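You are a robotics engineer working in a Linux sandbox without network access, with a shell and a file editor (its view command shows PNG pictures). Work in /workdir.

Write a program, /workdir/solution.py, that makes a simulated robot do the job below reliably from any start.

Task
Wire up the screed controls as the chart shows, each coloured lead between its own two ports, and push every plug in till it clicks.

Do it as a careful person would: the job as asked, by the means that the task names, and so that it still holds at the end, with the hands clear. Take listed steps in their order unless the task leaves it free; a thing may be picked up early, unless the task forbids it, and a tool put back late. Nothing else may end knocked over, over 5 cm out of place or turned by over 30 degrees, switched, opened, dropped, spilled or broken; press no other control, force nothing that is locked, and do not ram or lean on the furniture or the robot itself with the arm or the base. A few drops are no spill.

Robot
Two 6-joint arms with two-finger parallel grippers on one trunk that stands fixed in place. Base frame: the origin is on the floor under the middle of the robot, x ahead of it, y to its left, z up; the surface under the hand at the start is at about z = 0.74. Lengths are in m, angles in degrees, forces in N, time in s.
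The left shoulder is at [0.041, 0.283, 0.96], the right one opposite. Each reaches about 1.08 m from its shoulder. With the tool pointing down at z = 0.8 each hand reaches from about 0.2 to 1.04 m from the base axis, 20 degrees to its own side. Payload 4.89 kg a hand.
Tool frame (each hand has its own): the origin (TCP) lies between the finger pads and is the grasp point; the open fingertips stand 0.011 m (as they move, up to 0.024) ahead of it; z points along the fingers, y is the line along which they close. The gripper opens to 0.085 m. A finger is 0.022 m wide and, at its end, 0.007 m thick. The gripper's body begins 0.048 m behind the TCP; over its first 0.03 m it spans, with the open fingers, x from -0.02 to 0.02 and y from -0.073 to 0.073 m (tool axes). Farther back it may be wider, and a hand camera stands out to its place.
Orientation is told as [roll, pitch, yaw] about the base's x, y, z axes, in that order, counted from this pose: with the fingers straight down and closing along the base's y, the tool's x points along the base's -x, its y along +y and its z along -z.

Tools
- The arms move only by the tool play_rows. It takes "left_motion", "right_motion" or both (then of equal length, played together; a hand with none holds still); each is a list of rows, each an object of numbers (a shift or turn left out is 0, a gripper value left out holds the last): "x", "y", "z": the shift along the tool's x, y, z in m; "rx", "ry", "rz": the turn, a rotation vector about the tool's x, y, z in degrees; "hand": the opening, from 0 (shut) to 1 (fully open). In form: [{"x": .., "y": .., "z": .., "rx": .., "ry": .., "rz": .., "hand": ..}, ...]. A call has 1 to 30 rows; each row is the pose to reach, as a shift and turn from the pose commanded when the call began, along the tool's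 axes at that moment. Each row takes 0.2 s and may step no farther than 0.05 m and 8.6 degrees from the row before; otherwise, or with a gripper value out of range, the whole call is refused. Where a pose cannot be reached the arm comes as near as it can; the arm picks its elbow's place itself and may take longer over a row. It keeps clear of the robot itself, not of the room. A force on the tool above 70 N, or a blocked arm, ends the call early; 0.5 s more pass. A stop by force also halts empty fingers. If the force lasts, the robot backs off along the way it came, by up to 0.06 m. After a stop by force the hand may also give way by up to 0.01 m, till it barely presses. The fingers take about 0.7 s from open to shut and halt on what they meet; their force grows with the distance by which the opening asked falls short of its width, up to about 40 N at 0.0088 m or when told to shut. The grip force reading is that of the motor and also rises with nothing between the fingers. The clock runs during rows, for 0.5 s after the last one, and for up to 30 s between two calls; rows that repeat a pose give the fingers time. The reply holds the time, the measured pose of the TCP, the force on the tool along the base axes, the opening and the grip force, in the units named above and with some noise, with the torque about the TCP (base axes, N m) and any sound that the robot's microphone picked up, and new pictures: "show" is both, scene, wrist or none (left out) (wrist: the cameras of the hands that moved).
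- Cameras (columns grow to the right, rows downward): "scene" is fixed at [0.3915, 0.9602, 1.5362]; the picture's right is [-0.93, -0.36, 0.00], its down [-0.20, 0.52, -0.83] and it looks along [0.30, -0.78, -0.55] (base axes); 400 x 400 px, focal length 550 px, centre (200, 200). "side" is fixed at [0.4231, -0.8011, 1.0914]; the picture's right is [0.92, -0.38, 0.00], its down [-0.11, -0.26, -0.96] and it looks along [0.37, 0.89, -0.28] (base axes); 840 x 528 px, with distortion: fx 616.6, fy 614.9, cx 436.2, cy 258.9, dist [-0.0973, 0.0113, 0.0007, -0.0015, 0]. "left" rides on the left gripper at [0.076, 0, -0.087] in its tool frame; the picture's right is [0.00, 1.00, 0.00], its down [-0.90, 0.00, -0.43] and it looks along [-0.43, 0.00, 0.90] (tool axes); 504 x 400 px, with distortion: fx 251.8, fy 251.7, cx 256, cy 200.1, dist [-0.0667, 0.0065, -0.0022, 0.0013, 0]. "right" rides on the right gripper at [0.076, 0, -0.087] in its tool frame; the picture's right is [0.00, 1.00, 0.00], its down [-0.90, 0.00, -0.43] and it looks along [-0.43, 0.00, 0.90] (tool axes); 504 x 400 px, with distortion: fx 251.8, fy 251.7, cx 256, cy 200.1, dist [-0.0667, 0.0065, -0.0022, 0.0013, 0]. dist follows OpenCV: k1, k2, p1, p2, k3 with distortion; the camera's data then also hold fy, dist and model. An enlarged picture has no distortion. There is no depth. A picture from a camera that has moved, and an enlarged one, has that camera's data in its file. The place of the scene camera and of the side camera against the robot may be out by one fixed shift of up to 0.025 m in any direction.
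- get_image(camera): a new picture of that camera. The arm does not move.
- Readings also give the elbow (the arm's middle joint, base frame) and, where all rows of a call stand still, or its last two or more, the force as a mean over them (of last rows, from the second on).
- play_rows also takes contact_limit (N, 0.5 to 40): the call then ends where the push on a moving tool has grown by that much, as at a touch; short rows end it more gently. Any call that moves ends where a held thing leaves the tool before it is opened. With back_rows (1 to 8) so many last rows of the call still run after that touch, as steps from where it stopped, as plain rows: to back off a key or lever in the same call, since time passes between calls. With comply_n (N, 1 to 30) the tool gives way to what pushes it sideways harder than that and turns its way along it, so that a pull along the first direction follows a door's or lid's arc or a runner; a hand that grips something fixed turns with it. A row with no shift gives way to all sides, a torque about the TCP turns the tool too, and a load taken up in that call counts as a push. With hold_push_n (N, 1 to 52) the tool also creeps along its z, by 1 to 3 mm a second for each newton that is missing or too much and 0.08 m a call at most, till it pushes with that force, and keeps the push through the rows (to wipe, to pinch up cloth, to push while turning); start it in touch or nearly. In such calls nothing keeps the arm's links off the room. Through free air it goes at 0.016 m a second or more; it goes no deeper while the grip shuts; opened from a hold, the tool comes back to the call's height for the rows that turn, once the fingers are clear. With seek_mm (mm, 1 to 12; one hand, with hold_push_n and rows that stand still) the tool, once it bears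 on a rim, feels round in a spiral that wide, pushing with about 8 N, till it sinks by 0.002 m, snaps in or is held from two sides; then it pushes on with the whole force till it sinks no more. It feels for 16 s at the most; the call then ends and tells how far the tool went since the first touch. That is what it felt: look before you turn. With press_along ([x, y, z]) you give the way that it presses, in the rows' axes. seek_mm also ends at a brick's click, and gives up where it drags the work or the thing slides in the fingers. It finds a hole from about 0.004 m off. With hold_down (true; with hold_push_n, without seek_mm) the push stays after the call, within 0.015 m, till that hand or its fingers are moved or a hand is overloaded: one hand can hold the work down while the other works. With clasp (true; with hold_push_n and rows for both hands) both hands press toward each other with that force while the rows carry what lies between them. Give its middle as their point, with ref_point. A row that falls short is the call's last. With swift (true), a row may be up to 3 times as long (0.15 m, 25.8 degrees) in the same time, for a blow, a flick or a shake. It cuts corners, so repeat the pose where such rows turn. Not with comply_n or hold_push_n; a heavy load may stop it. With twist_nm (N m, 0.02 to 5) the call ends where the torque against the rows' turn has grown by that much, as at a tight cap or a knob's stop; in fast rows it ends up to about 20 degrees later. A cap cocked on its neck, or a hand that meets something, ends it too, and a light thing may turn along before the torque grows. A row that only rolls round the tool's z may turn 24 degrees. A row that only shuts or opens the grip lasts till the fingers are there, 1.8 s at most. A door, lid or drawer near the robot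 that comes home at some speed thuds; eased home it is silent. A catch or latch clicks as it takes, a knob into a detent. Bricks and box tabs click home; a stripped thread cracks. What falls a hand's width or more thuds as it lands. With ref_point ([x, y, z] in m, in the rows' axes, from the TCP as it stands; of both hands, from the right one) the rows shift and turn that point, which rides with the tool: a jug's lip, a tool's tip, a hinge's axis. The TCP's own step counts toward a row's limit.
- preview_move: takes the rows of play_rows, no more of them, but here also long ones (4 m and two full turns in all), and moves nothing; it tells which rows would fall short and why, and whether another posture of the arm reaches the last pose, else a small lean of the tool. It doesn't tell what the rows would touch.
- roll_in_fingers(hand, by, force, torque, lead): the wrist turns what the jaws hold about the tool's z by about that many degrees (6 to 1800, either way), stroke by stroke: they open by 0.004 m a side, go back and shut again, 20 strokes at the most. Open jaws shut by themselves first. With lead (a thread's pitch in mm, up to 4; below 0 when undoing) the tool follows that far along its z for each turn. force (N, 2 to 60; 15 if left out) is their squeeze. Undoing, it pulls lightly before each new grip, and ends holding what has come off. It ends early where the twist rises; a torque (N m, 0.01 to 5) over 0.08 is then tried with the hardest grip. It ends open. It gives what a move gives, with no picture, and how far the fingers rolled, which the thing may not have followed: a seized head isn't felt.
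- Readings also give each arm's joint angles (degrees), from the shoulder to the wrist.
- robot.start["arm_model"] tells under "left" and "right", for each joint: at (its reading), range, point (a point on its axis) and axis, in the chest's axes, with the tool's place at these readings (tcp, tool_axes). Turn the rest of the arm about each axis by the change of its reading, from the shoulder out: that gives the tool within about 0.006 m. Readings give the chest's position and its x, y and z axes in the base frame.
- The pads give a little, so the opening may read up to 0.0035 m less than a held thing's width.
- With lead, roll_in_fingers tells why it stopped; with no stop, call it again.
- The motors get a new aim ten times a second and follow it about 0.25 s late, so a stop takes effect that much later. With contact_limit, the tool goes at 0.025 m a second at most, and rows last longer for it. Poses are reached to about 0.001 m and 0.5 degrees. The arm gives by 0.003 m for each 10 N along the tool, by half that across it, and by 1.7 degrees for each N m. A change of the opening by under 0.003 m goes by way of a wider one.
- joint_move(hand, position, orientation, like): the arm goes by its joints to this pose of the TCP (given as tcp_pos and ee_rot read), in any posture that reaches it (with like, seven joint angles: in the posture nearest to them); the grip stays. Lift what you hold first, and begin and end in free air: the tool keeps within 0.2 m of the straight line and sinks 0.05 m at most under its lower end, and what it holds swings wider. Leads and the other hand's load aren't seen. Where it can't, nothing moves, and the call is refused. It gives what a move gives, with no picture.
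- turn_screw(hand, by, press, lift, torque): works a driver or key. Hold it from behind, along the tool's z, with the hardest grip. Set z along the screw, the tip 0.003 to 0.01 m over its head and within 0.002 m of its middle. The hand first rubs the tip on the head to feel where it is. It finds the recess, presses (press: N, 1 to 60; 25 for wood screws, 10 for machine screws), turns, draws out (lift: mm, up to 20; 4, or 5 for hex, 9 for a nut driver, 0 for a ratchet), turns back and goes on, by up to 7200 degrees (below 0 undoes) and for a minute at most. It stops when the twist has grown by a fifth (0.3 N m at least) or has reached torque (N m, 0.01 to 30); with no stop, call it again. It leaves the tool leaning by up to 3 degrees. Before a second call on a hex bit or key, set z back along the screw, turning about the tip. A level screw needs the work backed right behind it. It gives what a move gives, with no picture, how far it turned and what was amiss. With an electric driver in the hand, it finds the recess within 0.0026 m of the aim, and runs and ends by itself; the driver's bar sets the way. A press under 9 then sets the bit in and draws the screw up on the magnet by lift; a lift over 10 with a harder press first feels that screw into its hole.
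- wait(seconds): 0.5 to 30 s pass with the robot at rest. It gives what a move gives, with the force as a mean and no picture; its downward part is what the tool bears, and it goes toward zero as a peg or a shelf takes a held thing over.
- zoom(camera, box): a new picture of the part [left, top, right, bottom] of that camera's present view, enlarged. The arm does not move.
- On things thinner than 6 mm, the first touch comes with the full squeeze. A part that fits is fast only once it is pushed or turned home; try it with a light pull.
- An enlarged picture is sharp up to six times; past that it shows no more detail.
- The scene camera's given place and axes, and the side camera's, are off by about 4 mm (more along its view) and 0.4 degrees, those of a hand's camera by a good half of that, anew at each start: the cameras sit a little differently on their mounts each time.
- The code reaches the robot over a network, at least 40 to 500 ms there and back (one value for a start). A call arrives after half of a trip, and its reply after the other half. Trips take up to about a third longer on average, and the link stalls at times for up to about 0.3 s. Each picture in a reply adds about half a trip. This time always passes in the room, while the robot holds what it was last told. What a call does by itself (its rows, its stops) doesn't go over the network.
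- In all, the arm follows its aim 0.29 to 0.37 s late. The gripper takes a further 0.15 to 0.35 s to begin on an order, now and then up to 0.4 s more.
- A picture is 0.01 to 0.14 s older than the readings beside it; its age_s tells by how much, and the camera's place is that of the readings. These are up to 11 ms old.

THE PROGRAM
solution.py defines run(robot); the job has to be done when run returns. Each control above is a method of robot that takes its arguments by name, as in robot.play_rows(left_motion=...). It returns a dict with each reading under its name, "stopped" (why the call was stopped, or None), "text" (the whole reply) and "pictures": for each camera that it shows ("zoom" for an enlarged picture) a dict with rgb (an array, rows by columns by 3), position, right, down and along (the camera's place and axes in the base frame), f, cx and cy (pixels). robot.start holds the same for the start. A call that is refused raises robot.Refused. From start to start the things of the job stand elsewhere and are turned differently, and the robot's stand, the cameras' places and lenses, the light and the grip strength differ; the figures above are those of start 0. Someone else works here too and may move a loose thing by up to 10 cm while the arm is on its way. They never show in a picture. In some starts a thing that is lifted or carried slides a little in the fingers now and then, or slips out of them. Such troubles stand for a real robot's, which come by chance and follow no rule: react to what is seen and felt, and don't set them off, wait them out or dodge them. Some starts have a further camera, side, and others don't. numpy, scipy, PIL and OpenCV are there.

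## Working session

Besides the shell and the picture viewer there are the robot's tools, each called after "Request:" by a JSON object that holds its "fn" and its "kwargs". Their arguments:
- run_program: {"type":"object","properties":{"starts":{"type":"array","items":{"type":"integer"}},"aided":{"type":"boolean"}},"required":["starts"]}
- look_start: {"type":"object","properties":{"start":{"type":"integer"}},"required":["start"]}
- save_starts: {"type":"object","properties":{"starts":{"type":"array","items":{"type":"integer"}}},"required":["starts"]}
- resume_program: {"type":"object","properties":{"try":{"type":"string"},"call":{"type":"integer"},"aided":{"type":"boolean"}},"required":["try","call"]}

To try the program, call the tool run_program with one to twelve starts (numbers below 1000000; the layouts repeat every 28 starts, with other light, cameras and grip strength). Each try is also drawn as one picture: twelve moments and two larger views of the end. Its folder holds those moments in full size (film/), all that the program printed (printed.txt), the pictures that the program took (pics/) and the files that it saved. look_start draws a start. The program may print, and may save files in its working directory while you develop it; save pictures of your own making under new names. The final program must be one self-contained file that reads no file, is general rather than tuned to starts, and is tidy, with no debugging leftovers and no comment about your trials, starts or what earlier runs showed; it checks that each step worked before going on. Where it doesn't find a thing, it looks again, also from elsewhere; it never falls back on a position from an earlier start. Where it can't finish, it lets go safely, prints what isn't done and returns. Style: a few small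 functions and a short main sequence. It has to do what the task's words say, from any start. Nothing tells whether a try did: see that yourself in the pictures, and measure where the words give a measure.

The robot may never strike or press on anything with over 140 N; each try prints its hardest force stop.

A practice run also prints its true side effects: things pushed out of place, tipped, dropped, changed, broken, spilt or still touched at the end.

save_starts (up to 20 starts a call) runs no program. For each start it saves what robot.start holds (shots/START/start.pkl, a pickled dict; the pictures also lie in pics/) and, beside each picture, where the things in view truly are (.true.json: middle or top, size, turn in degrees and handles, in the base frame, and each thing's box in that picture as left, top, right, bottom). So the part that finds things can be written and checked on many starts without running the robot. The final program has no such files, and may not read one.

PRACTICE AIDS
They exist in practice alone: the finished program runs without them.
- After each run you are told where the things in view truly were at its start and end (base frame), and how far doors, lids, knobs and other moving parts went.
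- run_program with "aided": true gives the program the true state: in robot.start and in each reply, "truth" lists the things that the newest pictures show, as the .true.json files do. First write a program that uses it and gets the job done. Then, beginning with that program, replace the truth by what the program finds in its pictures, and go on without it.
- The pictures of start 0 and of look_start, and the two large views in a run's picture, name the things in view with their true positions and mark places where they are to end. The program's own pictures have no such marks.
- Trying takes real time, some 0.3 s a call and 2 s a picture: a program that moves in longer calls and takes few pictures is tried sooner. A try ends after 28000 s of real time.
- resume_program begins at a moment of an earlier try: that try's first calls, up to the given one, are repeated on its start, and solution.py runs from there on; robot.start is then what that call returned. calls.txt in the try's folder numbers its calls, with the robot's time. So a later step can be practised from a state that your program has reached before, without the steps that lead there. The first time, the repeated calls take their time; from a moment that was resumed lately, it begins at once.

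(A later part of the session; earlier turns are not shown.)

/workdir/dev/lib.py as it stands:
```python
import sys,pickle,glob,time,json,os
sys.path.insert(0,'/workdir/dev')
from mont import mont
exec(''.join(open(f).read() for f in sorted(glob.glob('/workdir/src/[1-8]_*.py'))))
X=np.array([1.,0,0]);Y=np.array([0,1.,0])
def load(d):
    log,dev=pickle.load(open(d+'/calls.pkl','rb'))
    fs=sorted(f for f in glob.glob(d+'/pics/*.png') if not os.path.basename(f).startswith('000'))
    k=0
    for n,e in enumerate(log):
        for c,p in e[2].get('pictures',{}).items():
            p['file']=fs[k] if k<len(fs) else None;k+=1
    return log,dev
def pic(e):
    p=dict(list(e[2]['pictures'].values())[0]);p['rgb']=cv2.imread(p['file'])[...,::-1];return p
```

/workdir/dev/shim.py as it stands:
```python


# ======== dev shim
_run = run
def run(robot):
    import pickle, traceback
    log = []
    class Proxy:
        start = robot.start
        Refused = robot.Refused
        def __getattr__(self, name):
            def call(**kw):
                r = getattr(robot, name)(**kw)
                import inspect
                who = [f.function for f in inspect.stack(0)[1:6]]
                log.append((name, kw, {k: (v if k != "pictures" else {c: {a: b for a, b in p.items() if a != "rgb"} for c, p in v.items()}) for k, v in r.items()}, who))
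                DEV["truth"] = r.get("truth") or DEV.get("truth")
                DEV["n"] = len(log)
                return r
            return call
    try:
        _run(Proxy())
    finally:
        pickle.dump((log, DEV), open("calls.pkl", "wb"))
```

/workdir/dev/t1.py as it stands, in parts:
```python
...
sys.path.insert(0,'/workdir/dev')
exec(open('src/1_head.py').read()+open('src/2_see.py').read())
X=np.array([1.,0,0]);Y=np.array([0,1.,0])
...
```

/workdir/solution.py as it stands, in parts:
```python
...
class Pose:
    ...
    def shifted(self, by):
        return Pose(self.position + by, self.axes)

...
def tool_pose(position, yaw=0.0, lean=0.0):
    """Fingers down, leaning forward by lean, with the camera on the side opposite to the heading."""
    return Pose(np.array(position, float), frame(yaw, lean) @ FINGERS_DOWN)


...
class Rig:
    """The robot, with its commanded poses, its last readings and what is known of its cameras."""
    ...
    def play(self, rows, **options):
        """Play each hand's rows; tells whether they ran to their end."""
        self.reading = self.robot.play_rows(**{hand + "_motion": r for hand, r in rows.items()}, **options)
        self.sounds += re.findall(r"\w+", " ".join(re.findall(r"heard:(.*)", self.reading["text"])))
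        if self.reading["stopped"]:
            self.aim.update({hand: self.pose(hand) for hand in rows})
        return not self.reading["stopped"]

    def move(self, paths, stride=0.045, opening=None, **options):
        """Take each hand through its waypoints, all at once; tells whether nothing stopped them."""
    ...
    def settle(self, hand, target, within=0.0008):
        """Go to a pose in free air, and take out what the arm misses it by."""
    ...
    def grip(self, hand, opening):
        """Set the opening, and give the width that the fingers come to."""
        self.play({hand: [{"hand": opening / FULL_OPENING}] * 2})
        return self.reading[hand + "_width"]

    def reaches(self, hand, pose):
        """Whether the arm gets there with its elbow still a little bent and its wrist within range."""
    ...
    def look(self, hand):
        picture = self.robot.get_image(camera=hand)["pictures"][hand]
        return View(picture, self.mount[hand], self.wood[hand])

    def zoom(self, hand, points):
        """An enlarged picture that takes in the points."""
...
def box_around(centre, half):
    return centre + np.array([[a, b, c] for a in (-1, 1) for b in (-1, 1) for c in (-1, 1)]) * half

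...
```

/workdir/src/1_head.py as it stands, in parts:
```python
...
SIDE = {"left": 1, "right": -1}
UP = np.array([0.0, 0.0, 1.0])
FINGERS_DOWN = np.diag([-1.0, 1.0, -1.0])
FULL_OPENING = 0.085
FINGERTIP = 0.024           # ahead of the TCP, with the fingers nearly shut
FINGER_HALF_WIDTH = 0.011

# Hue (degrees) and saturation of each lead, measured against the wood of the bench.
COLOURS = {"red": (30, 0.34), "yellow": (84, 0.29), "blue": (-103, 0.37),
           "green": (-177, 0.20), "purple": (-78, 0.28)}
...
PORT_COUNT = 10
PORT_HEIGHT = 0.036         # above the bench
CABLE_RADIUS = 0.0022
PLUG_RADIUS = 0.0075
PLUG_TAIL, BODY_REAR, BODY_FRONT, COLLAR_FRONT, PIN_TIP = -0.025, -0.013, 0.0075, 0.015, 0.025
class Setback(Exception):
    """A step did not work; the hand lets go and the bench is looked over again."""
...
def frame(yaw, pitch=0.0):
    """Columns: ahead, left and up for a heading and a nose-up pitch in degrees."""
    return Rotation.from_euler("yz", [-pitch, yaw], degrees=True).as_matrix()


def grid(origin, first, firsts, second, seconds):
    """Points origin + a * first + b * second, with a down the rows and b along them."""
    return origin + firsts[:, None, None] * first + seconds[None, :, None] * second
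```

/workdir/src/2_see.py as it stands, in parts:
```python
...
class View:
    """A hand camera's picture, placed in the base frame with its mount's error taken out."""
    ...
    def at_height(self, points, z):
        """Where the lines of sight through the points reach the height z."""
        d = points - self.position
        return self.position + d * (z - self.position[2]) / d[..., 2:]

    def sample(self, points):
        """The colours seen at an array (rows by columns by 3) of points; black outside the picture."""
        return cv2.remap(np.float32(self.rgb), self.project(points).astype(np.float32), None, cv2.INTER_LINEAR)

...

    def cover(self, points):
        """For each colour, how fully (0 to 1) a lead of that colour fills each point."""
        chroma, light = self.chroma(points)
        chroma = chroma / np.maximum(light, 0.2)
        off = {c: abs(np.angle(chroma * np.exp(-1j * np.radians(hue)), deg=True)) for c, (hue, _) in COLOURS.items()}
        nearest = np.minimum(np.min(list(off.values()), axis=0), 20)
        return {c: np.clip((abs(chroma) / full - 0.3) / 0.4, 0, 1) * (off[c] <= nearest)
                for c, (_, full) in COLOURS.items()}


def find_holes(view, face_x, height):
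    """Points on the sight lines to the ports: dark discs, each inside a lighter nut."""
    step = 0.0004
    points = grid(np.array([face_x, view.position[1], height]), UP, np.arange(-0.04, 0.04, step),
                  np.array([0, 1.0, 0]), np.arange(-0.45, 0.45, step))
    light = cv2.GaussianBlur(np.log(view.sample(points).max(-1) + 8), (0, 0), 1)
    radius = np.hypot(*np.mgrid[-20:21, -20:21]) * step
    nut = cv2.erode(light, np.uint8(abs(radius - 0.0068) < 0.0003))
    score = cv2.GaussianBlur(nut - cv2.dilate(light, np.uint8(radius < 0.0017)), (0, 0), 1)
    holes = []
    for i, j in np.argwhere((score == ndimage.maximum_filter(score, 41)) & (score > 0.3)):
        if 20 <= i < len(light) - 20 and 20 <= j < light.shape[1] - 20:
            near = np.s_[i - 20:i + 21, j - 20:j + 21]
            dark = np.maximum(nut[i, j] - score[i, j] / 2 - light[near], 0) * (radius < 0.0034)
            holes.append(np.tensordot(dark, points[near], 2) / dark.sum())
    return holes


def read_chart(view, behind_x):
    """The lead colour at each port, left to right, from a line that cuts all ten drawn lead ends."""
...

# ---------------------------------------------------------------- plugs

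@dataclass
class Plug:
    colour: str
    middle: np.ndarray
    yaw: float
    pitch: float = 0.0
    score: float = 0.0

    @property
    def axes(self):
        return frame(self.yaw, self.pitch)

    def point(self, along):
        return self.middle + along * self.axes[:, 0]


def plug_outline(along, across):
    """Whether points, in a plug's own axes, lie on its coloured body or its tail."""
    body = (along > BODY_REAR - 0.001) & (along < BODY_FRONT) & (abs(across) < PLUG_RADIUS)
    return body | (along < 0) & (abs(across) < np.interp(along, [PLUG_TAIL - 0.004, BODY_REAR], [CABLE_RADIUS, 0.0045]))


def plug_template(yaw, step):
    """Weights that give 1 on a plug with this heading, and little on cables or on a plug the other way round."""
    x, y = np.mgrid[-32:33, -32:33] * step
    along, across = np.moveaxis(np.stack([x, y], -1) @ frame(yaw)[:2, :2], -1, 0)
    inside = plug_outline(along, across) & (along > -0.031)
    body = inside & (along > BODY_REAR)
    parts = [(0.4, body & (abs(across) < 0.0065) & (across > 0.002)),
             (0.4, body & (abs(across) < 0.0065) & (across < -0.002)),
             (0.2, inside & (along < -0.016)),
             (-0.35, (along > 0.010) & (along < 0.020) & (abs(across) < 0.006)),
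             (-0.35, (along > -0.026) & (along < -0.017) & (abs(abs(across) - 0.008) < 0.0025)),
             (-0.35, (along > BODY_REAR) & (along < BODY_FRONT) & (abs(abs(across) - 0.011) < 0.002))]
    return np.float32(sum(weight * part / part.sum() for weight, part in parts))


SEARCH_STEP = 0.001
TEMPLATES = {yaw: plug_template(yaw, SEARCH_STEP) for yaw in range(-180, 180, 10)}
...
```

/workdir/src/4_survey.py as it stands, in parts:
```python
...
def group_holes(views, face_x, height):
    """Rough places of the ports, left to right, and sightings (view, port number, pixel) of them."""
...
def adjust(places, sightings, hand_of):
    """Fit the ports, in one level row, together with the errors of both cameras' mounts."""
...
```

View /workdir/dev/a.png

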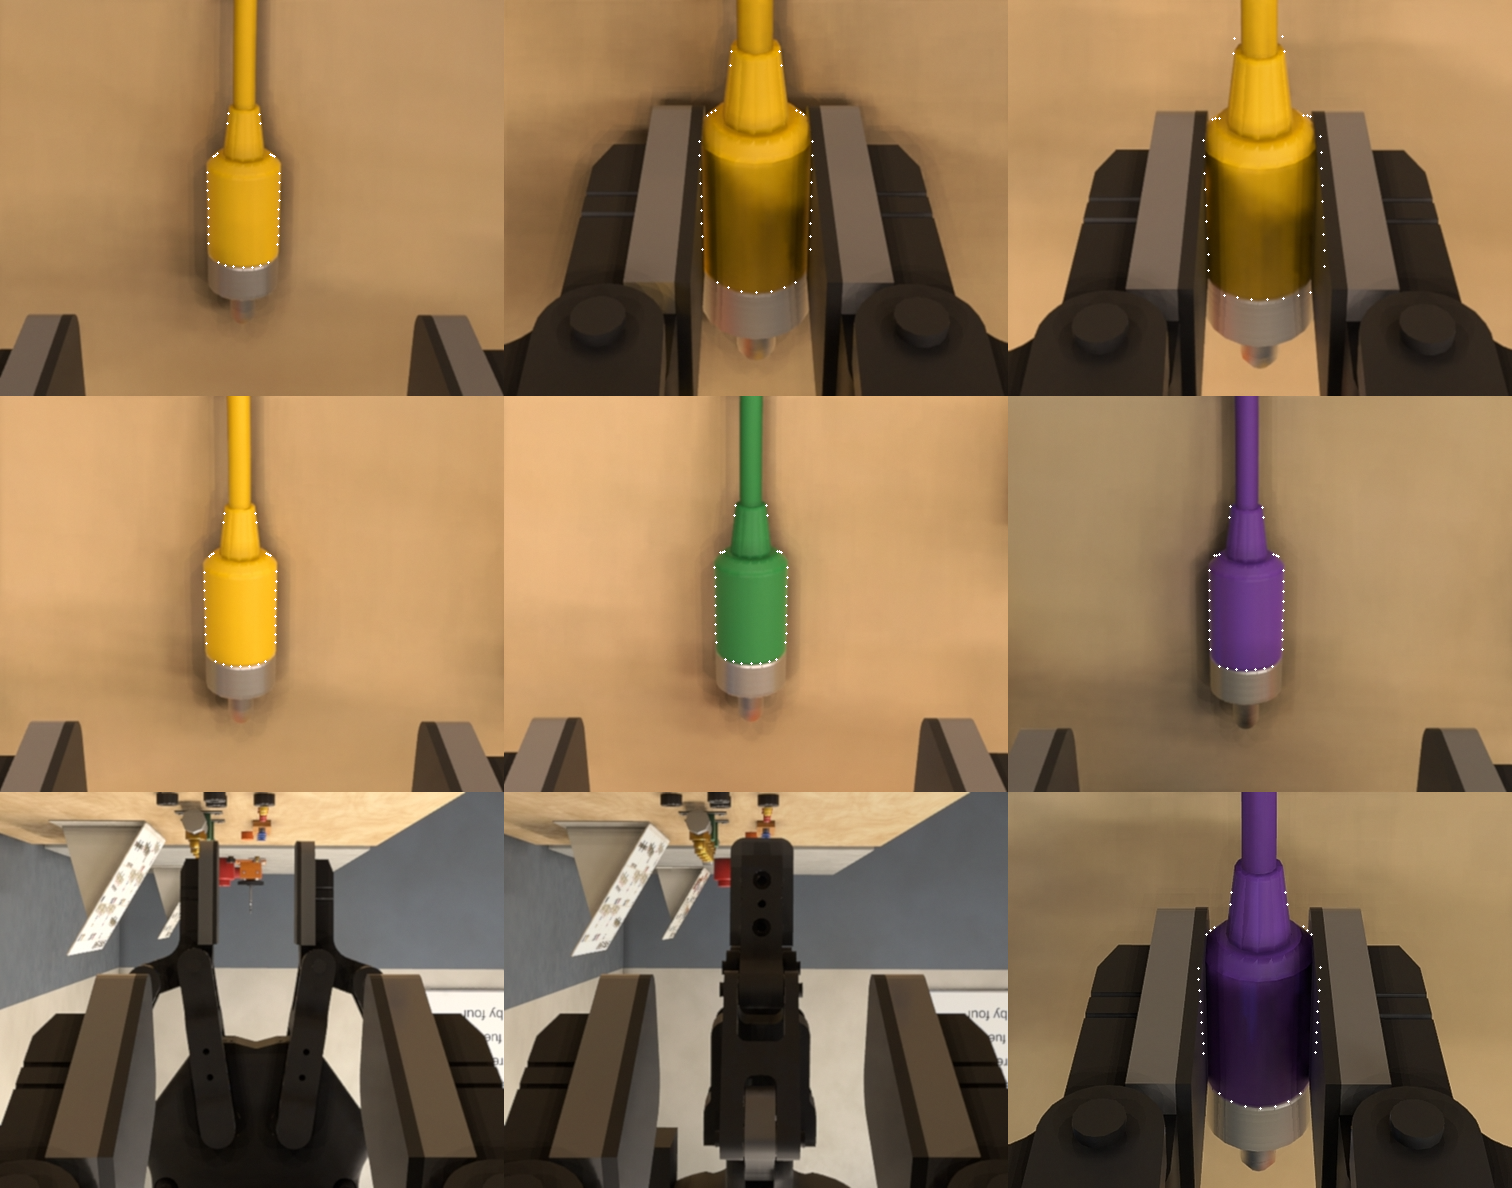

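```bash
cd /workdir; python3 - <<'E'
s=open('src/2_see.py').read()
i=s.index('# ---------------------------------------------------------------- plugs')
s=s[:i]+'''# ---------------------------------------------------------------- plugs

@dataclass
class Plug:
    colour: str
    middle: np.ndarray
    yaw: float
    score: float = 0.0

    @property
    def axes(self):
        return frame(self.yaw)

    def point(self, along):
        return self.middle + np.multiply.outer(along, self.axes[:, 0])

    def local(self, points):
        """How far the points lie ahead of the plug's middle, and how far to its left."""
        offsets = (points - self.middle) @ self.axes
        return offsets[..., 0], offsets[..., 1]


def plug_template(yaw):
    """Weights that give 1 on a plug with this heading, and little on cables or on a plug the other way round."""
    steps = np.arange(-32, 33) * MAP_STEP
    along, across = Plug("", np.zeros(3), yaw).local(grid(np.zeros(3), AHEAD, steps, LEFT, steps))
    body, aside = (along > BODY_REAR - 0.001) & (along < BODY_FRONT), abs(across)
    tail = (along > -0.031) & (along < -0.016) & (aside < np.interp(along, [-0.029, BODY_REAR], [CABLE_RADIUS, 0.0045]))
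    parts = [(0.8, body & (aside > 0.002) & (aside < 0.007)),
             (0.2, tail),
             (-0.35, (along > 0.010) & (along < 0.020) & (aside < 0.006)),
             (-0.35, (along > -0.026) & (along < -0.017) & (abs(aside - 0.008) < 0.0025)),
             (-0.35, body & (abs(aside - 0.0105) < 0.0025))]
    return np.float32(sum(weight * part / part.sum() for weight, part in parts))


HEADINGS = np.arange(-180, 180, 6)
TEMPLATES = [plug_template(yaw) for yaw in HEADINGS]


def find_plugs(colour, cover, points):
    """Plugs of one colour in a map of the bench (rows along x, columns along y), best first."""
    cover = np.float32(cover)
    solid = cv2.blur(cover, (11, 11))
    padded, plugs = np.pad(cover, 44), []
    for _ in range(6):
        i, j = np.unravel_index(solid.argmax(), solid.shape)
        if solid[i, j] < 0.5:
            break
        scores = np.stack([cv2.matchTemplate(padded[i:i + 89, j:j + 89], t, cv2.TM_CCORR) for t in TEMPLATES])
        k, di, dj = np.unravel_index(scores.argmax(), scores.shape)
        near = np.argwhere(scores > scores.max() - 0.025) - [k, di, dj]
        near[:, 0] = (near[:, 0] + 30) % 60 - 30
        turn, *shift = near[abs(near).max(1) <= 4].mean(0)
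        middle = points[i, j] + np.array([di - 12 + shift[0], dj - 12 + shift[1], 0]) * MAP_STEP
        plugs.append(Plug(colour, middle, HEADINGS[k] + 6 * turn, scores.max()))
        cv2.circle(solid, (int(j), int(i)), 13, 0, -1)
    return distinct([p for p in plugs if p.score > 0.55])


def distinct(plugs):
    """The plugs, best first, without repeated sightings of the same one."""
    kept = []
    for plug in sorted(plugs, key=lambda p: -p.score):
        if all(np.linalg.norm(p.point(-0.003) - plug.point(-0.003)) > 0.0125 for p in kept):
            kept.append(plug)
    return kept


def crown(plug, alongs):
    """Points on top of a plug's body, a row for each distance along it."""
    angles = np.radians(np.linspace(-30, 30, 9))
    return plug.point(alongs)[:, None] + PLUG_RADIUS * np.c_[0 * angles, np.sin(angles), np.cos(angles)] @ plug.axes.T


def slide_of(view, plug):
    """How far ahead of its expected place a plug's coloured body ends; None if it is not there."""
    step = 0.0002
    alongs = np.arange(-0.022, 0.028, step)
    profile = view.cover(crown(plug, alongs), dimmest=0.08)[plug.colour].mean(1)
    edge = np.correlate(profile, np.r_[np.full(50, 1 / 50), np.full(15, -1 / 15)])
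    return alongs[edge.argmax() + 50] - BODY_FRONT if edge.max() > 0.45 else None
'''
s=s.replace("def cover(self, points):","def cover(self, points, dimmest=0.2):").replace("np.maximum(light, 0.2)","np.maximum(light, dimmest)")
s=s.replace("np.array([0, 1.0, 0]), np.arange(-0.45","LEFT, np.arange(-0.45")
open('src/2_see.py','w').write(s)
s=open('src/1_head.py').read()
s=s.replace('UP = np.array([0.0, 0.0, 1.0])','AHEAD, LEFT, UP = np.eye(3)').replace("FINGER_HALF_WIDTH = 0.011\n","FINGER_HALF_WIDTH = 0.011\nMAP_STEP = 0.001\n")
open('src/1_head.py','w').write(s)
E
cat >> src/4_survey.py <<'E'


@dataclass
class Bench:
    """What stays put: the ports from left to right, the way into them, and the chart's colour for each."""
    ports: np.ndarray
    wiring: tuple = ()

    @property
    def top(self):
        return self.ports[0, 2] - PORT_HEIGHT

    @property
    def yaw(self):
        x, y, _ = self.ports[0] - self.ports[-1]
        return np.degrees(np.arctan2(-x, y))

    def clearance(self, points):
        """How far the points are in front of the boxes."""
        return (self.ports[0] - points) @ frame(self.yaw)[:, 0]

    def seat(self, port):
        """The plug as it sits in a port once it has clicked."""
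        return Plug(self.wiring[port], self.ports[port] - COLLAR_FRONT * frame(self.yaw)[:, 0], self.yaw)


def mirrored(rig, x, y, z, yaw=0, lean=0, middle=0.0):
    """Take both hands, open, to poses that mirror each other, and give their pictures."""
    rig.move({hand: [tool_pose([x, middle + s * y, z], s * yaw, lean)] for hand, s in SIDE.items()}, opening=FULL_OPENING)
    return {rig.look(hand): hand for hand in SIDE}


def find_ports(rig):
    """Look at the row of boxes from several sides; this also calibrates the hand cameras."""
    for middle, back in ((0, 0), (0.08, 0.04), (-0.08, 0.04)):
        hand_of = {}
        for x, y, z, yaw, lean in ((0.80, 0.38, 0.89, -35, 15), (0.80, 0.20, 0.88, 30, 15), (0.76, 0.2, 1.0, 0, 55)):
            hand_of.update(mirrored(rig, x - back, y, z, yaw, lean, middle))
        places, sightings = group_holes(list(hand_of), 0.89, 0.74 + PORT_HEIGHT)
        seen_twice = np.flatnonzero(np.bincount([n for _, n, _ in sightings], minlength=1) >= 2)
        if len(places) > PORT_COUNT and len(seen_twice) == PORT_COUNT:
            sightings = [(view, list(seen_twice).index(n), pixel) for view, n, pixel in sightings if n in seen_twice]
            places = places[seen_twice]
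        if len(places) == PORT_COUNT:
            mounts, ports, error = adjust(places, sightings, hand_of)
            if error < 0.5:
                rig.mount = mounts
                return Bench(ports)
    raise Setback("the ten ports were not found")


def measure_wood(rig, bench):
    """Note the colour of the bench in each camera, as the reference for all other colours."""
    for hand in SIDE:
        points = grid(bench.ports.mean(0) - PORT_HEIGHT * UP, -AHEAD, np.arange(0.03, 0.24, 0.004),
                      LEFT, np.arange(-0.45, 0.45, 0.004))
        seen = rig.look(hand).sample(points).reshape(-1, 3)
        rig.wood[hand] = np.median(seen[seen.min(1) > 0], 0)


def find_wiring(rig, bench):
    """Read the chart behind the boxes."""
    centre = bench.ports.mean(0) + [0.26, 0, 0.15]
    for x, z, lean in ((0.76, 1.0, 60), (0.70, 1.1, 55), (0.80, 1.05, 65)):
        rig.move({hand: [tool_pose([x, s * 0.2, z], -s * 12, lean)] for hand, s in SIDE.items()})
        for shift in (0, 0.12, -0.12):
            for hand in SIDE:
                wiring = read_chart(rig.zoom(hand, box_around(centre + shift * LEFT, [0, 0.26, 0.07])), centre[0])
                if wiring:
                    return wiring
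    raise Setback("the chart could not be read")


def lookout(bench, hand, shift=np.zeros(3)):
    """The pose from which a hand's camera overlooks its half of the bench."""
    return tool_pose(bench.ports.mean(0) * [1, 0.5, 1] + [-0.13, SIDE[hand] * 0.22, 0.25] + shift)


@dataclass
class Scene:
    """The leads as last seen from above."""
    points: np.ndarray
    cover: dict
    loose: list
    seated: set


def overlook(rig, bench, seated, shift=np.zeros(3)):
    """Map the leads with both cameras, and check that the seated plugs are still in."""
    rig.move({hand: [lookout(bench, hand, shift)] for hand in SIDE}, opening=FULL_OPENING)
    views = {hand: rig.look(hand) for hand in SIDE}
    origin = bench.ports.mean(0) + (PLUG_RADIUS - PORT_HEIGHT) * UP
    points = grid(origin, AHEAD, np.arange(-0.34, 0, MAP_STEP), LEFT, np.arange(-0.62, 0.62, MAP_STEP))
    divide = np.mean([view.position[1] for view in views.values()])
    cover, found = {colour: np.zeros(points.shape[:2]) for colour in COLOURS}, []
    for hand, view in views.items():
        own, free = SIDE[hand] * (points[..., 1] - divide), bench.clearance(points) > 0.002
        for port in seated:
            for spot in view.at_height(bench.seat(port).point(np.array([-0.018, -0.008, 0.002])), origin[2]):
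                free &= np.linalg.norm(points - spot, axis=-1) > 0.011
        for colour, part in view.cover(points).items():
            found += find_plugs(colour, part * free * (own > -0.08), points)
            cover[colour] += part * free * (own >= 0)
    seated = {port for port in seated if still_in(views["left" if bench.ports[port, 1] > divide else "right"], bench, port)}
    loose = []
    for colour in COLOURS:
        wanted = sum(c == colour and port not in seated for port, c in enumerate(bench.wiring))
        loose += distinct([plug for plug in found if plug.colour == colour])[:wanted]
    return Scene(points, cover, loose, seated)


def still_in(view, bench, port):
    seat = bench.seat(port)
    return view.cover(crown(seat, np.linspace(-0.011, 0.003, 8)))[seat.colour].mean() > 0.4
E
cat > src/5_hands.py <<'E'


# ---------------------------------------------------------------- handling a plug

@dataclass
class Grasp:
    """Where the fingers come down round a plug."""
    along: float = -0.003
    across: float = 0.0
    opening: float = 0.030
    gap: float = 0.0015     # between fingertips and bench

    def pose(self, bench, plug, lean):
        axes = tool_pose(np.zeros(3), plug.yaw, lean).axes
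        spot = plug.point(self.along) + self.across * plug.axes[:, 1]
        tip_height = bench.top + self.gap + FINGER_HALF_WIDTH * abs(np.sin(np.radians(lean)))
        return Pose(spot + axes[:, 2] * ((tip_height - spot[2]) / axes[2, 2] - FINGERTIP), axes)


@dataclass
class Hold:
    """A plug in a hand: where its middle is in the tool's axes, and how the tool leans over it."""
    hand: str
    colour: str
    middle: np.ndarray
    lean: float

    def pose_for(self, plug):
        """The tool's pose that puts the held plug at the place of this one."""
        axes = tool_pose(np.zeros(3), plug.yaw, self.lean).axes
        return Pose(plug.middle - axes @ self.middle, axes)

    def plug_at(self, pose):
        yaw = np.degrees(np.arctan2(-pose.axes[0, 1], pose.axes[1, 1]))
        return Plug(self.colour, pose.position + pose.axes @ self.middle, yaw)


def hold_of(hand, pose, plug, lean):
    """The hold that shutting the fingers in this pose gives; they centre the plug."""
    return Hold(hand, plug.colour, (plug.middle - pose.position) @ pose.axes * [1, 0, 1], lean)


def way_to_carry(rig, bench, plug, goal):
    """The hand, and its least lean, that can both pick the plug up and bring it to the goal; or None."""
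    for lean in LEANS:
        for hand in sorted(SIDE, key=lambda h: -SIDE[h] * (plug.middle[1] + goal.middle[1])):
            pose = Grasp().pose(bench, plug, lean)
            end = hold_of(hand, pose, plug, lean).pose_for(goal).shifted(0.008 * goal.axes[:, 0])
            if rig.reaches(hand, pose.shifted(HOVER * UP)) and rig.reaches(hand, end):
                return hand, lean
    return None


def approach(rig, bench, hand, pose):
    """Bring a hand, half open, to a pose over the bench while the other one makes room."""
    other, = set(SIDE) - {hand}
    aside = lookout(bench, other, np.array([-0.14, SIDE[other] * 0.22, 0]))
    rig.move({hand: [pose], other: [aside]}, opening=0.05)


def look_closely(rig, bench, hand, plug, lean):
    """Hover over a plug till it is seen where it was expected; gives it, and the picture."""
    steps = np.arange(-0.05, 0.05, MAP_STEP)
    for _ in range(3):
        approach(rig, bench, hand, Grasp().pose(bench, plug, lean).shifted(HOVER * UP))
        view = rig.zoom(hand, box_around(plug.middle, [0.05, 0.05, 0]))
        points = grid(plug.middle, AHEAD, steps, LEFT, steps)
        seen = find_plugs(plug.colour, view.cover(points)[plug.colour] * (bench.clearance(points) > 0.002), points)
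        if not seen:
            break
        before, plug = plug, min(seen, key=lambda p: np.linalg.norm(p.middle - plug.middle))
        if np.linalg.norm(plug.middle - before.middle) < 0.012 and abs(turn_between(before.yaw, plug.yaw)) < 20:
            return plug, view
    raise Setback(f"the {plug.colour} plug is not where it was seen")


def strays(cover, points, plug):
    """The points at which a cover map shows anything but this plug."""
    along, across = plug.local(points)
    itself = (abs(across) < 0.0105) & (along < 0.018)
    return points[sum(part * ~(itself & (colour == plug.colour)) for colour, part in cover.items()) > 0.5]


def plan_grasp(bench, scene, plug, clutter):
    """The best way to put the fingers down round a plug amid clutter, and its cost: 1 or more means no way."""
    bodies = [p.point(np.linspace(-0.010, 0.012, 5)) for p in scene.loose if np.linalg.norm(p.middle - plug.middle) > 0.012]
    body_u, body_v = plug.local(np.concatenate(bodies + [np.full((1, 3), 9.0)]))
    raised = [bench.seat(port).point(np.linspace(-0.035, 0.012, 8)) for port in scene.seated]
    raised_u, raised_v = plug.local(np.concatenate(raised + [np.full((1, 3), 9.0)]))
    u, v = plug.local(clutter)
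    lying_on = np.sum((abs(v) < 0.005) & (u > BODY_REAR) & (u < BODY_FRONT + 0.003))

    def cost(g):
        def distance(us, vs, thickness):
            outside = [abs(us - g.along) - FINGER_HALF_WIDTH, abs(vs - g.across) - g.opening / 2 - thickness]
            return np.hypot(*np.maximum(outside, 0))

        corners = [plug.point(g.along + a) + (g.across + b * (g.opening / 2 + 0.028)) * plug.axes[:, 1]
                   for a in (-0.013, 0.013) for b in (-1, 1)]
        swept = np.sum(distance(u, v, 0.007) < 0.0015)
        return (abs(g.along + 0.003) * 15 + abs(g.across) * 15 + (0.030 - g.opening) * 12 + lying_on / 25
                + (swept / 12 if g.gap < 0.004 else 0.4 + swept / 1000)
                + 250 * max(0, PLUG_RADIUS - distance(body_u, body_v, 0.007).min())
                + 40 * max(0, PLUG_RADIUS - distance(body_u, body_v, 0.014).min())
                + 500 * max(0, PLUG_RADIUS + 0.002 - distance(raised_u, raised_v, 0.016).min())
                + 500 * max(0, 0.002 - bench.clearance(np.array(corners)).min()))

    options = [Grasp(along, k * (opening - 0.019) / 2, opening, gap) for along in (-0.003, -0.007, -0.011, 0.001)
               for opening in (0.030, 0.025, 0.021) for k in (0, -1, 1) for gap in (0.0015, 0.005)]
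    best = min(options, key=cost)
    return best, cost(best)


def come_down(rig, hand, pose, opening):
    """Lower the fingers gently to a pose; gives how far short of it they were stopped."""
    rig.move({hand: [pose.shifted(0.05 * UP)]}, opening=opening)
    rig.settle(hand, pose.shifted(0.05 * UP))
    if not rig.move({hand: [pose]}, stride=0.01, contact_limit=3.5):
        return rig.pose(hand).position[2] - pose.position[2]
    rig.settle(hand, pose)
    return 0.0


def check_hold(rig, hold):
    """Look between the fingers; gives the hold with any slide of the plug taken in."""
    plug = hold.plug_at(rig.pose(hold.hand))
    view = rig.zoom(hold.hand, box_around(plug.middle, [0.028, 0.02, 0.005]))
    slide = slide_of(view, plug)
    DBG("hold", rig, hold, slide)
    if slide is None or not 0.012 < rig.reading[hold.hand + "_width"] < 0.0165:
        raise Setback(f"the {hold.colour} plug is not in the fingers")
    cover = view.cover(crown(plug, np.linspace(BODY_REAR, BODY_FRONT - 0.002, 20) + slide))
    if sum(part.mean() for colour, part in cover.items() if colour != hold.colour) > 0.15:
        raise Setback(f"another lead lies across the {hold.colour} plug")
    return hold_of(hold.hand, rig.pose(hold.hand), replace(plug, middle=plug.point(slide)), hold.lean)


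def pick_up(rig, bench, scene, plug, hand, lean):
    """Grip a plug's body from above and lift it clear of the seated plugs."""
    plug, view = look_closely(rig, bench, hand, plug, lean)
    steps = np.arange(-0.04, 0.04, MAP_STEP)
    points = grid(plug.middle - 0.004 * UP, AHEAD, steps, LEFT, steps)
    clutter = strays(view.cover(points), points, plug)
    grasp, cost = plan_grasp(bench, scene, plug, clutter[bench.clearance(clutter) > 0.002])
    DBG("grasp", rig, plug, grasp, cost)
    if cost >= 1:
        raise Setback(f"there is no room for the fingers at the {plug.colour} plug")
    short = come_down(rig, hand, grasp.pose(bench, plug, lean), grasp.opening)
    if short + grasp.gap > 0.0058:
        raise Setback(f"something is in the way at the {plug.colour} plug")
    hold = hold_of(hand, rig.pose(hand), plug, lean)
    rig.grip(hand, 0)
    hold = check_hold(rig, hold)
    rig.move({hand: [rig.aim[hand].shifted(CARRY * UP)]}, stride=0.02)
    return hold


def bring(rig, hold, place):
    """Carry the held plug, high enough to clear the others, to above a place."""
    above = hold.pose_for(place).at_height(rig.aim[hold.hand].position[2])
    if not rig.move({hold.hand: [above]}, stride=0.025):
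        raise Setback(f"the {hold.colour} lead is caught")


def let_go(rig, hand):
    """Open the fingers a little and draw them straight up."""
    if rig.reading[hand + "_width"] < 0.02:
        rig.aim[hand] = rig.pose(hand)
        rig.grip(hand, rig.reading[hand + "_width"] + 0.011)
    rig.move({hand: [rig.aim[hand].shifted(0.07 * UP)]}, stride=0.025)


def put_down(rig, hold, place):
    bring(rig, hold, place)
    rig.move({hold.hand: [hold.pose_for(place).shifted(0.0005 * UP)]}, stride=0.01, contact_limit=4)
    let_go(rig, hold.hand)


def push_home(rig, hold, seat):
    """Push the plug in along its port's axis, feeling for the hole if need be; tells whether it clicked."""
    hand, home, inward = hold.hand, hold.pose_for(seat), seat.axes[:, 0]

    def missing():
        return (home.position - rig.pose(hand).position) @ inward

    def clicked():
        return [sound for sound in rig.sounds if sound in ("snap", "click", "pop")][-1:] in (["snap"], ["click"])

    rig.sounds.clear()
    rig.move({hand: [home.shifted(0.007 * inward)]}, stride=0.002, contact_limit=17)
    DBG("push", rig, hold, missing())
    if not clicked() and missing() > 0.004:
        rig.play({hand: [{}] * 3}, hold_push_n=20, seek_mm=8, press_along=(inward @ rig.aim[hand].axes).tolist())
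        DBG("seek", rig, hold, missing())
    if not clicked() and missing() < 0.007:
        rig.aim[hand] = rig.pose(hand)
        rig.move({hand: [rig.aim[hand].shifted((max(missing(), 0) + 0.010) * inward)]}, stride=0.002, contact_limit=26)
        DBG("harder", rig, hold, missing())
    return clicked()


def ease(rig, hand, inward, pull):
    """Step the tool along a plug's axis till it pulls with about that force (N); tells whether the plug stayed."""
    start = rig.pose(hand).position
    for _ in range(4):
        rig.play({hand: [{}] * 3})
        excess = pull - np.dot(rig.reading[hand + "_mean force"], inward)
        if excess < 1:
            break
        rig.move({hand: [rig.aim[hand].shifted(-min(excess / 3500, 0.006) * inward)]}, stride=0.003)
    DBG("ease", rig, hand, excess, (start - rig.pose(hand).position) @ inward)
    return (start - rig.pose(hand).position) @ inward < 0.002 and "pop" not in rig.sounds


def plug_in(rig, bench, hold, port):
    """Seat the held plug in a port and try it with a light pull; tells whether it is fast."""
    seat = bench.seat(port)
    before = replace(seat, middle=seat.point(COLLAR_FRONT - PIN_TIP - 0.008))
    bring(rig, hold, before)
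    for _ in range(2):
        rig.move({hold.hand: [hold.pose_for(before)]}, stride=0.015)
        hold = check_hold(rig, hold)
        rig.settle(hold.hand, hold.pose_for(before))
        DBG("before", rig, hold, port)
        if push_home(rig, hold, seat) and ease(rig, hold.hand, seat.axes[:, 0], 3):
            return True
        rig.move({hold.hand: [rig.pose(hold.hand).shifted(-0.018 * seat.axes[:, 0])]}, stride=0.004)
    return False
E
cat > src/6_plan.py <<'E'


# ---------------------------------------------------------------- what to do next

def shadow(bench, port):
    """Points under the plug, and the first stretch of cable, that will stand out of a port."""
    return bench.seat(port).point(np.arange(-0.14, 0.01, 0.005))


def distance_to(point, points):
    return np.linalg.norm((points - point)[..., :2], axis=-1).min(initial=9.0)


def free_place(rig, bench, scene, plug, hand, port):
    """An open place on the bench, toward the port, at which this hand can lay the plug down."""
    taken = sum(scene.cover.values()) > 0.4
    along, across = plug.local(scene.points)
    taken &= ~((abs(across) < 0.012) & (abs(along) < 0.04) & (scene.cover[plug.colour] > 0.4))
    room = ndimage.minimum_filter(ndimage.distance_transform_edt(~taken) * MAP_STEP, (41, 1))
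    seat = bench.seat(port)
    options = []
    for middle, free in zip(scene.points[::10, ::10].reshape(-1, 3), room[::10, ::10].ravel()):
        if 0.07 < bench.clearance(middle) < 0.2 and abs(middle[1] - seat.middle[1]) < 0.25:
            under = min([distance_to(middle, shadow(bench, p)) for p in scene.seated] + [0.04])
            options.append((abs(middle[1] - seat.middle[1]) - 12 * min(free, 0.03) - 8 * under, Plug(plug.colour, middle, seat.yaw)))
    for _, place in sorted(options, key=lambda option: option[0]):
        if rig.reaches(hand, Grasp().pose(bench, place, 0).shifted(HOVER * UP)) and way_to_carry(rig, bench, place, seat):
            return place
    return plug


def step_cost(rig, bench, scene, plug, port):
    """How awkward it is to take this plug to this port now."""
    seat = bench.seat(port)
    others = [p for p in scene.loose if p is not plug]
    near = np.linalg.norm(scene.points - plug.middle, axis=-1) < 0.05
    clutter = strays({colour: part[near] for colour, part in scene.cover.items()}, scene.points[near], plug)
    crowding = plan_grasp(bench, scene, plug, clutter)[1]
    cost = 2 * crowding if crowding < 1 else 6
    cost += 1.5 * sum(distance_to(p.middle, shadow(bench, port)) < 0.028 for p in others)
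    cost += 0 if way_to_carry(rig, bench, plug, seat) else 1
    for partner in (p for p in others if p.colour == plug.colour):
        other_port, = [k for k, colour in enumerate(bench.wiring) if colour == plug.colour and k != port]
        crossed = (plug.middle[1] > partner.middle[1]) != (port < other_port)
        cost += 0.5 + 2 * crossed + 8 * max(0, np.linalg.norm(partner.point(PLUG_TAIL) - seat.point(PLUG_TAIL)) - 0.25)
    return cost


def work_on(rig, bench, scene, plug, port):
    """Take a plug to its port, or else nearer to it; tells whether it is now seated."""
    direct = way_to_carry(rig, bench, plug, bench.seat(port))
    way = direct or way_to_carry(rig, bench, plug, plug)
    if not way:
        raise Setback(f"the {plug.colour} plug is out of reach")
    hold = pick_up(rig, bench, scene, plug, *way)
    if direct and plug_in(rig, bench, hold, port):
        let_go(rig, hold.hand)
        return True
    rig.move({hold.hand: [rig.aim[hold.hand].at_height(bench.top + FINGERTIP + CARRY)]}, stride=0.02)
    put_down(rig, hold, free_place(rig, bench, scene, plug, hold.hand, port))
    return False


def wire_up(rig, bench, seated):
    """Seat plug after plug, noting the ports that are done in seated."""
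    failures = Counter()
    for _ in range(MAX_STEPS):
        scene = overlook(rig, bench, seated)
        seated &= scene.seated
        if len(seated) == PORT_COUNT:
            return
        steps = [(plug, port) for plug in scene.loose for port, colour in enumerate(bench.wiring)
                 if colour == plug.colour and port not in seated]
        if not steps:
            return
        plug, port = min(steps, key=lambda step: step_cost(rig, bench, scene, *step) + 2 * failures[step[1]])
        DBG("step", rig, scene, plug, port)
        try:
            if work_on(rig, bench, scene, plug, port):
                seated.add(port)
        except Setback as setback:
            DBG("setback", rig, setback)
            failures[port] += 1
            for hand in SIDE:
                if rig.aim[hand].position[2] < bench.top + 0.1:
                    let_go(rig, hand)


def run(robot):
    rig, seated = Rig(robot), set()
    bench = find_ports(rig)
    rig.move({hand: [lookout(bench, hand)] for hand in SIDE})
    measure_wood(rig, bench)
    bench.wiring = find_wiring(rig, bench)
    DBG("bench", rig, bench)
    wire_up(rig, bench, seated)
    print("seated", len(seated))
E
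python3 - <<'E'
s=open('/workdir/src/1_head.py').read()
s=s.replace("MAP_STEP = 0.001\n","""MAP_STEP = 0.001
HOVER = 0.075               # height of a close look above the grasp
CARRY = 0.055               # lift of a carried plug
LEANS = (0, 5, 10, 15)      # a forward lean lengthens the reach
MAX_STEPS = 16
""")
s+='''

def turn_between(yaw, other):
    return (other - yaw + 180) % 360 - 180
'''
open('/workdir/src/1_head.py','w').write(s)
E
cat > dev/shimhead.py <<'E'
DEV = {"events": []}
def DBG(tag, rig, *a):
    r = rig.reading
    def f(x): return np.array2string(np.array(x) * 1e3, precision=1, suppress_small=True, separator=",").replace(" ", "")
    def true_near(colour, p):
        T = [t for t in (DEV.get("truth") or []) if t["name"] == colour + " plug"]
        return min(T, key=lambda t: np.linalg.norm(t["centre"] - p)) if T else None
    s = ""
    if tag == "bench":
        DEV["bench"] = (a[0].ports, a[0].wiring, rig.mount, rig.wood)
        s = f"{''.join(c[0] for c in a[0].wiring)} top {a[0].top:.4f} yaw {a[0].yaw:.2f} p0 {f(a[0].ports[0])}"
    elif tag == "step":
        sc, plug, port = a[:3]
        s = f"{plug.colour} {f(plug.middle[:2])} yaw {plug.yaw:.0f} sc {plug.score:.2f} -> {port} | loose {''.join(p.colour[0] for p in sc.loose)} seated {sorted(sc.seated)} {a[3:] or ''}"
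    elif tag == "grasp":
        plug, g, cost = a
        t = true_near(plug.colour, plug.middle)
        s = f"{f([g.along, g.across, g.opening, g.gap])} cost {cost:.2f} sc {plug.score:.2f}"
        if t: s += f" err {f((plug.middle - t['centre']) @ plug.axes)} yaw {(plug.yaw - t['yaw']) % 180 - 90:.0f} tilt {t['tilt']}"
    elif tag == "hold":
        hold, slide = a
        plug = hold.plug_at(rig.pose(hold.hand))
        t = true_near(plug.colour, plug.middle)
        s = f"{hold.hand[0]} lean {hold.lean} w {r[hold.hand + '_width']} slide {None if slide is None else round(slide * 1e3, 1)}"
        if t: s += f" true {f((t['centre'] - plug.middle) @ plug.axes)} tilt {t['tilt']}"
    elif tag in ("push", "seek", "harder"):
        s = f"missing {a[1] * 1e3:.1f} {rig.sounds} F {r[a[0].hand + '_force']} rot {r[a[0].hand + '_ee_rot']} {(r['stopped'] or '')[30:75]}"
    elif tag == "before":
        return
    else:
        s = " ".join(str(round(x, 4)) if isinstance(x, float) else str(x) for x in a)
    line = f"{DEV.get('n')} t{r['clock']} {tag} {s}"
    DEV["events"].append(line)
    with open("events.txt", "a") as o: o.write(line + "\n")
E
cat > dev/build.sh <<'E'
cd /workdir; cat src/1_head.py dev/shimhead.py src/[2-8]_*.py dev/shim.py > solution.py; python3 -c "import solution"
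E
cat >> dev/lib.py <<'E'
def DBG(*a): pass
E
sh dev/build.sh
cat > dev/t3.py <<'E'
from lib import *
np.set_printoptions(precision=1,suppress=True,linewidth=200)
for d in sorted(glob.glob('runs/008_*')):
    log,_=load(d)
    G=[e for e in log if e[0]=='get_image']
    hand_of={View(pic(e)):e[1]['camera'] for e in G[:6]}
    M,ports,err=adjust(*group_holes(list(hand_of),0.89,0.776),hand_of)
    wood={}
    for e in G[6:8]:
        h=e[1]['camera'];v=View(pic(e));wood[h]=np.median(v.sample(grid(np.array([0,0,0.74]),X,np.arange(0.65,0.87,0.004),Y,SIDE[h]*np.arange(0,0.45,0.004))).reshape(-1,3),0)
    o=''
    for e in log:
        if e[0]=='play_rows': last=e[2]
        if e[0]=='zoom' and e is not log[-1] and e is not log[-3]:
            h=e[1]['camera'];v=View(pic(e),M[h],wood[h])
            tp=np.array(last[h+'_tcp_pos'])
            t=min([t for t in e[2]['truth'] if 'plug' in t['name']],key=lambda t:np.linalg.norm(t['centre']-tp))
            yaw=(t['yaw']+180)%180-90;c=t['name'].split()[0]
            g=Plug(c,np.array(t['centre'])+[0,0,0.0003],yaw)
            if last[h+'_width']>0.03:
                st=np.arange(-0.04,0.04,0.001);P=grid(g.middle,X,st,Y,st);p=find_plugs(c,v.cover(P)[c],P)[0]
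                o+=f" {c[0]}{np.array(g.local(p.middle))*1e3}{p.yaw-yaw:+.0f}/{slide_of(v,g)*1e3:.1f}"
            else: o+=f" H{slide_of(v,g)*1e3:.1f}"
    print(o)
E
python3 dev/t3.py
```

```text
 y[ 1.9 -1.1]-2/-0.1 H-0.1 H0.1 y[ 1.  -0.1]+1/-0.5 g[ 3.1 -0.5]-2/0.5 p[ 2.  -0.2]-1/0.5 H-0.1 H0.3 p[ 1.5 -0.2]-1/-0.3 r[ 2.1 -0.8]+0/0.1
 y[ 1.8 -0.4]-2/0.3 H0.3 H0.3 y[ 1.6 -0.8]-1/-0.1 g[ 2.7 -0.3]+3/0.7 p[2.1 0.4]-0/0.3 H-0.5 H-0.3 p[1.1 0.3]+0/-0.5 r[2.1 0.6]-0/0.1
 y[1.5 0.3]-2/-0.3 H-1.3 H-0.9 y[1.2 0.6]-0/-0.9 g[ 1. -0.]-2/-0.5 p[ 1.2 -0.6]-2/-0.5 H-0.9 H-1.7 p[-0.  -0.5]-2/-1.7 r[ 0.9 -0.7]-1/-0.7
 y[ 1.3 -0.2]-1/-0.3 H-1.3 H-0.9 y[ 1.6 -0.9]-2/-0.3 g[ 1.5 -0.3]+2/-0.3 p[ 2.  -0.2]-1/-0.1 H0.1 H-0.3 p[ 2.  -0.2]+0/-0.3 r[ 1.  -0.1]-1/-0.7
 y[ 1.5 -0.2]-1/-0.3 H-0.9 H-0.7 y[1.8 0.5]-1/-0.3 g[2.6 0.7]-1/0.3 p[ 1.  -0.1]-1/-0.5 H-1.5 H-1.3 p[ 0.7 -0.3]-1/-1.5 r[ 2.1 -0.2]-1/-0.3
```

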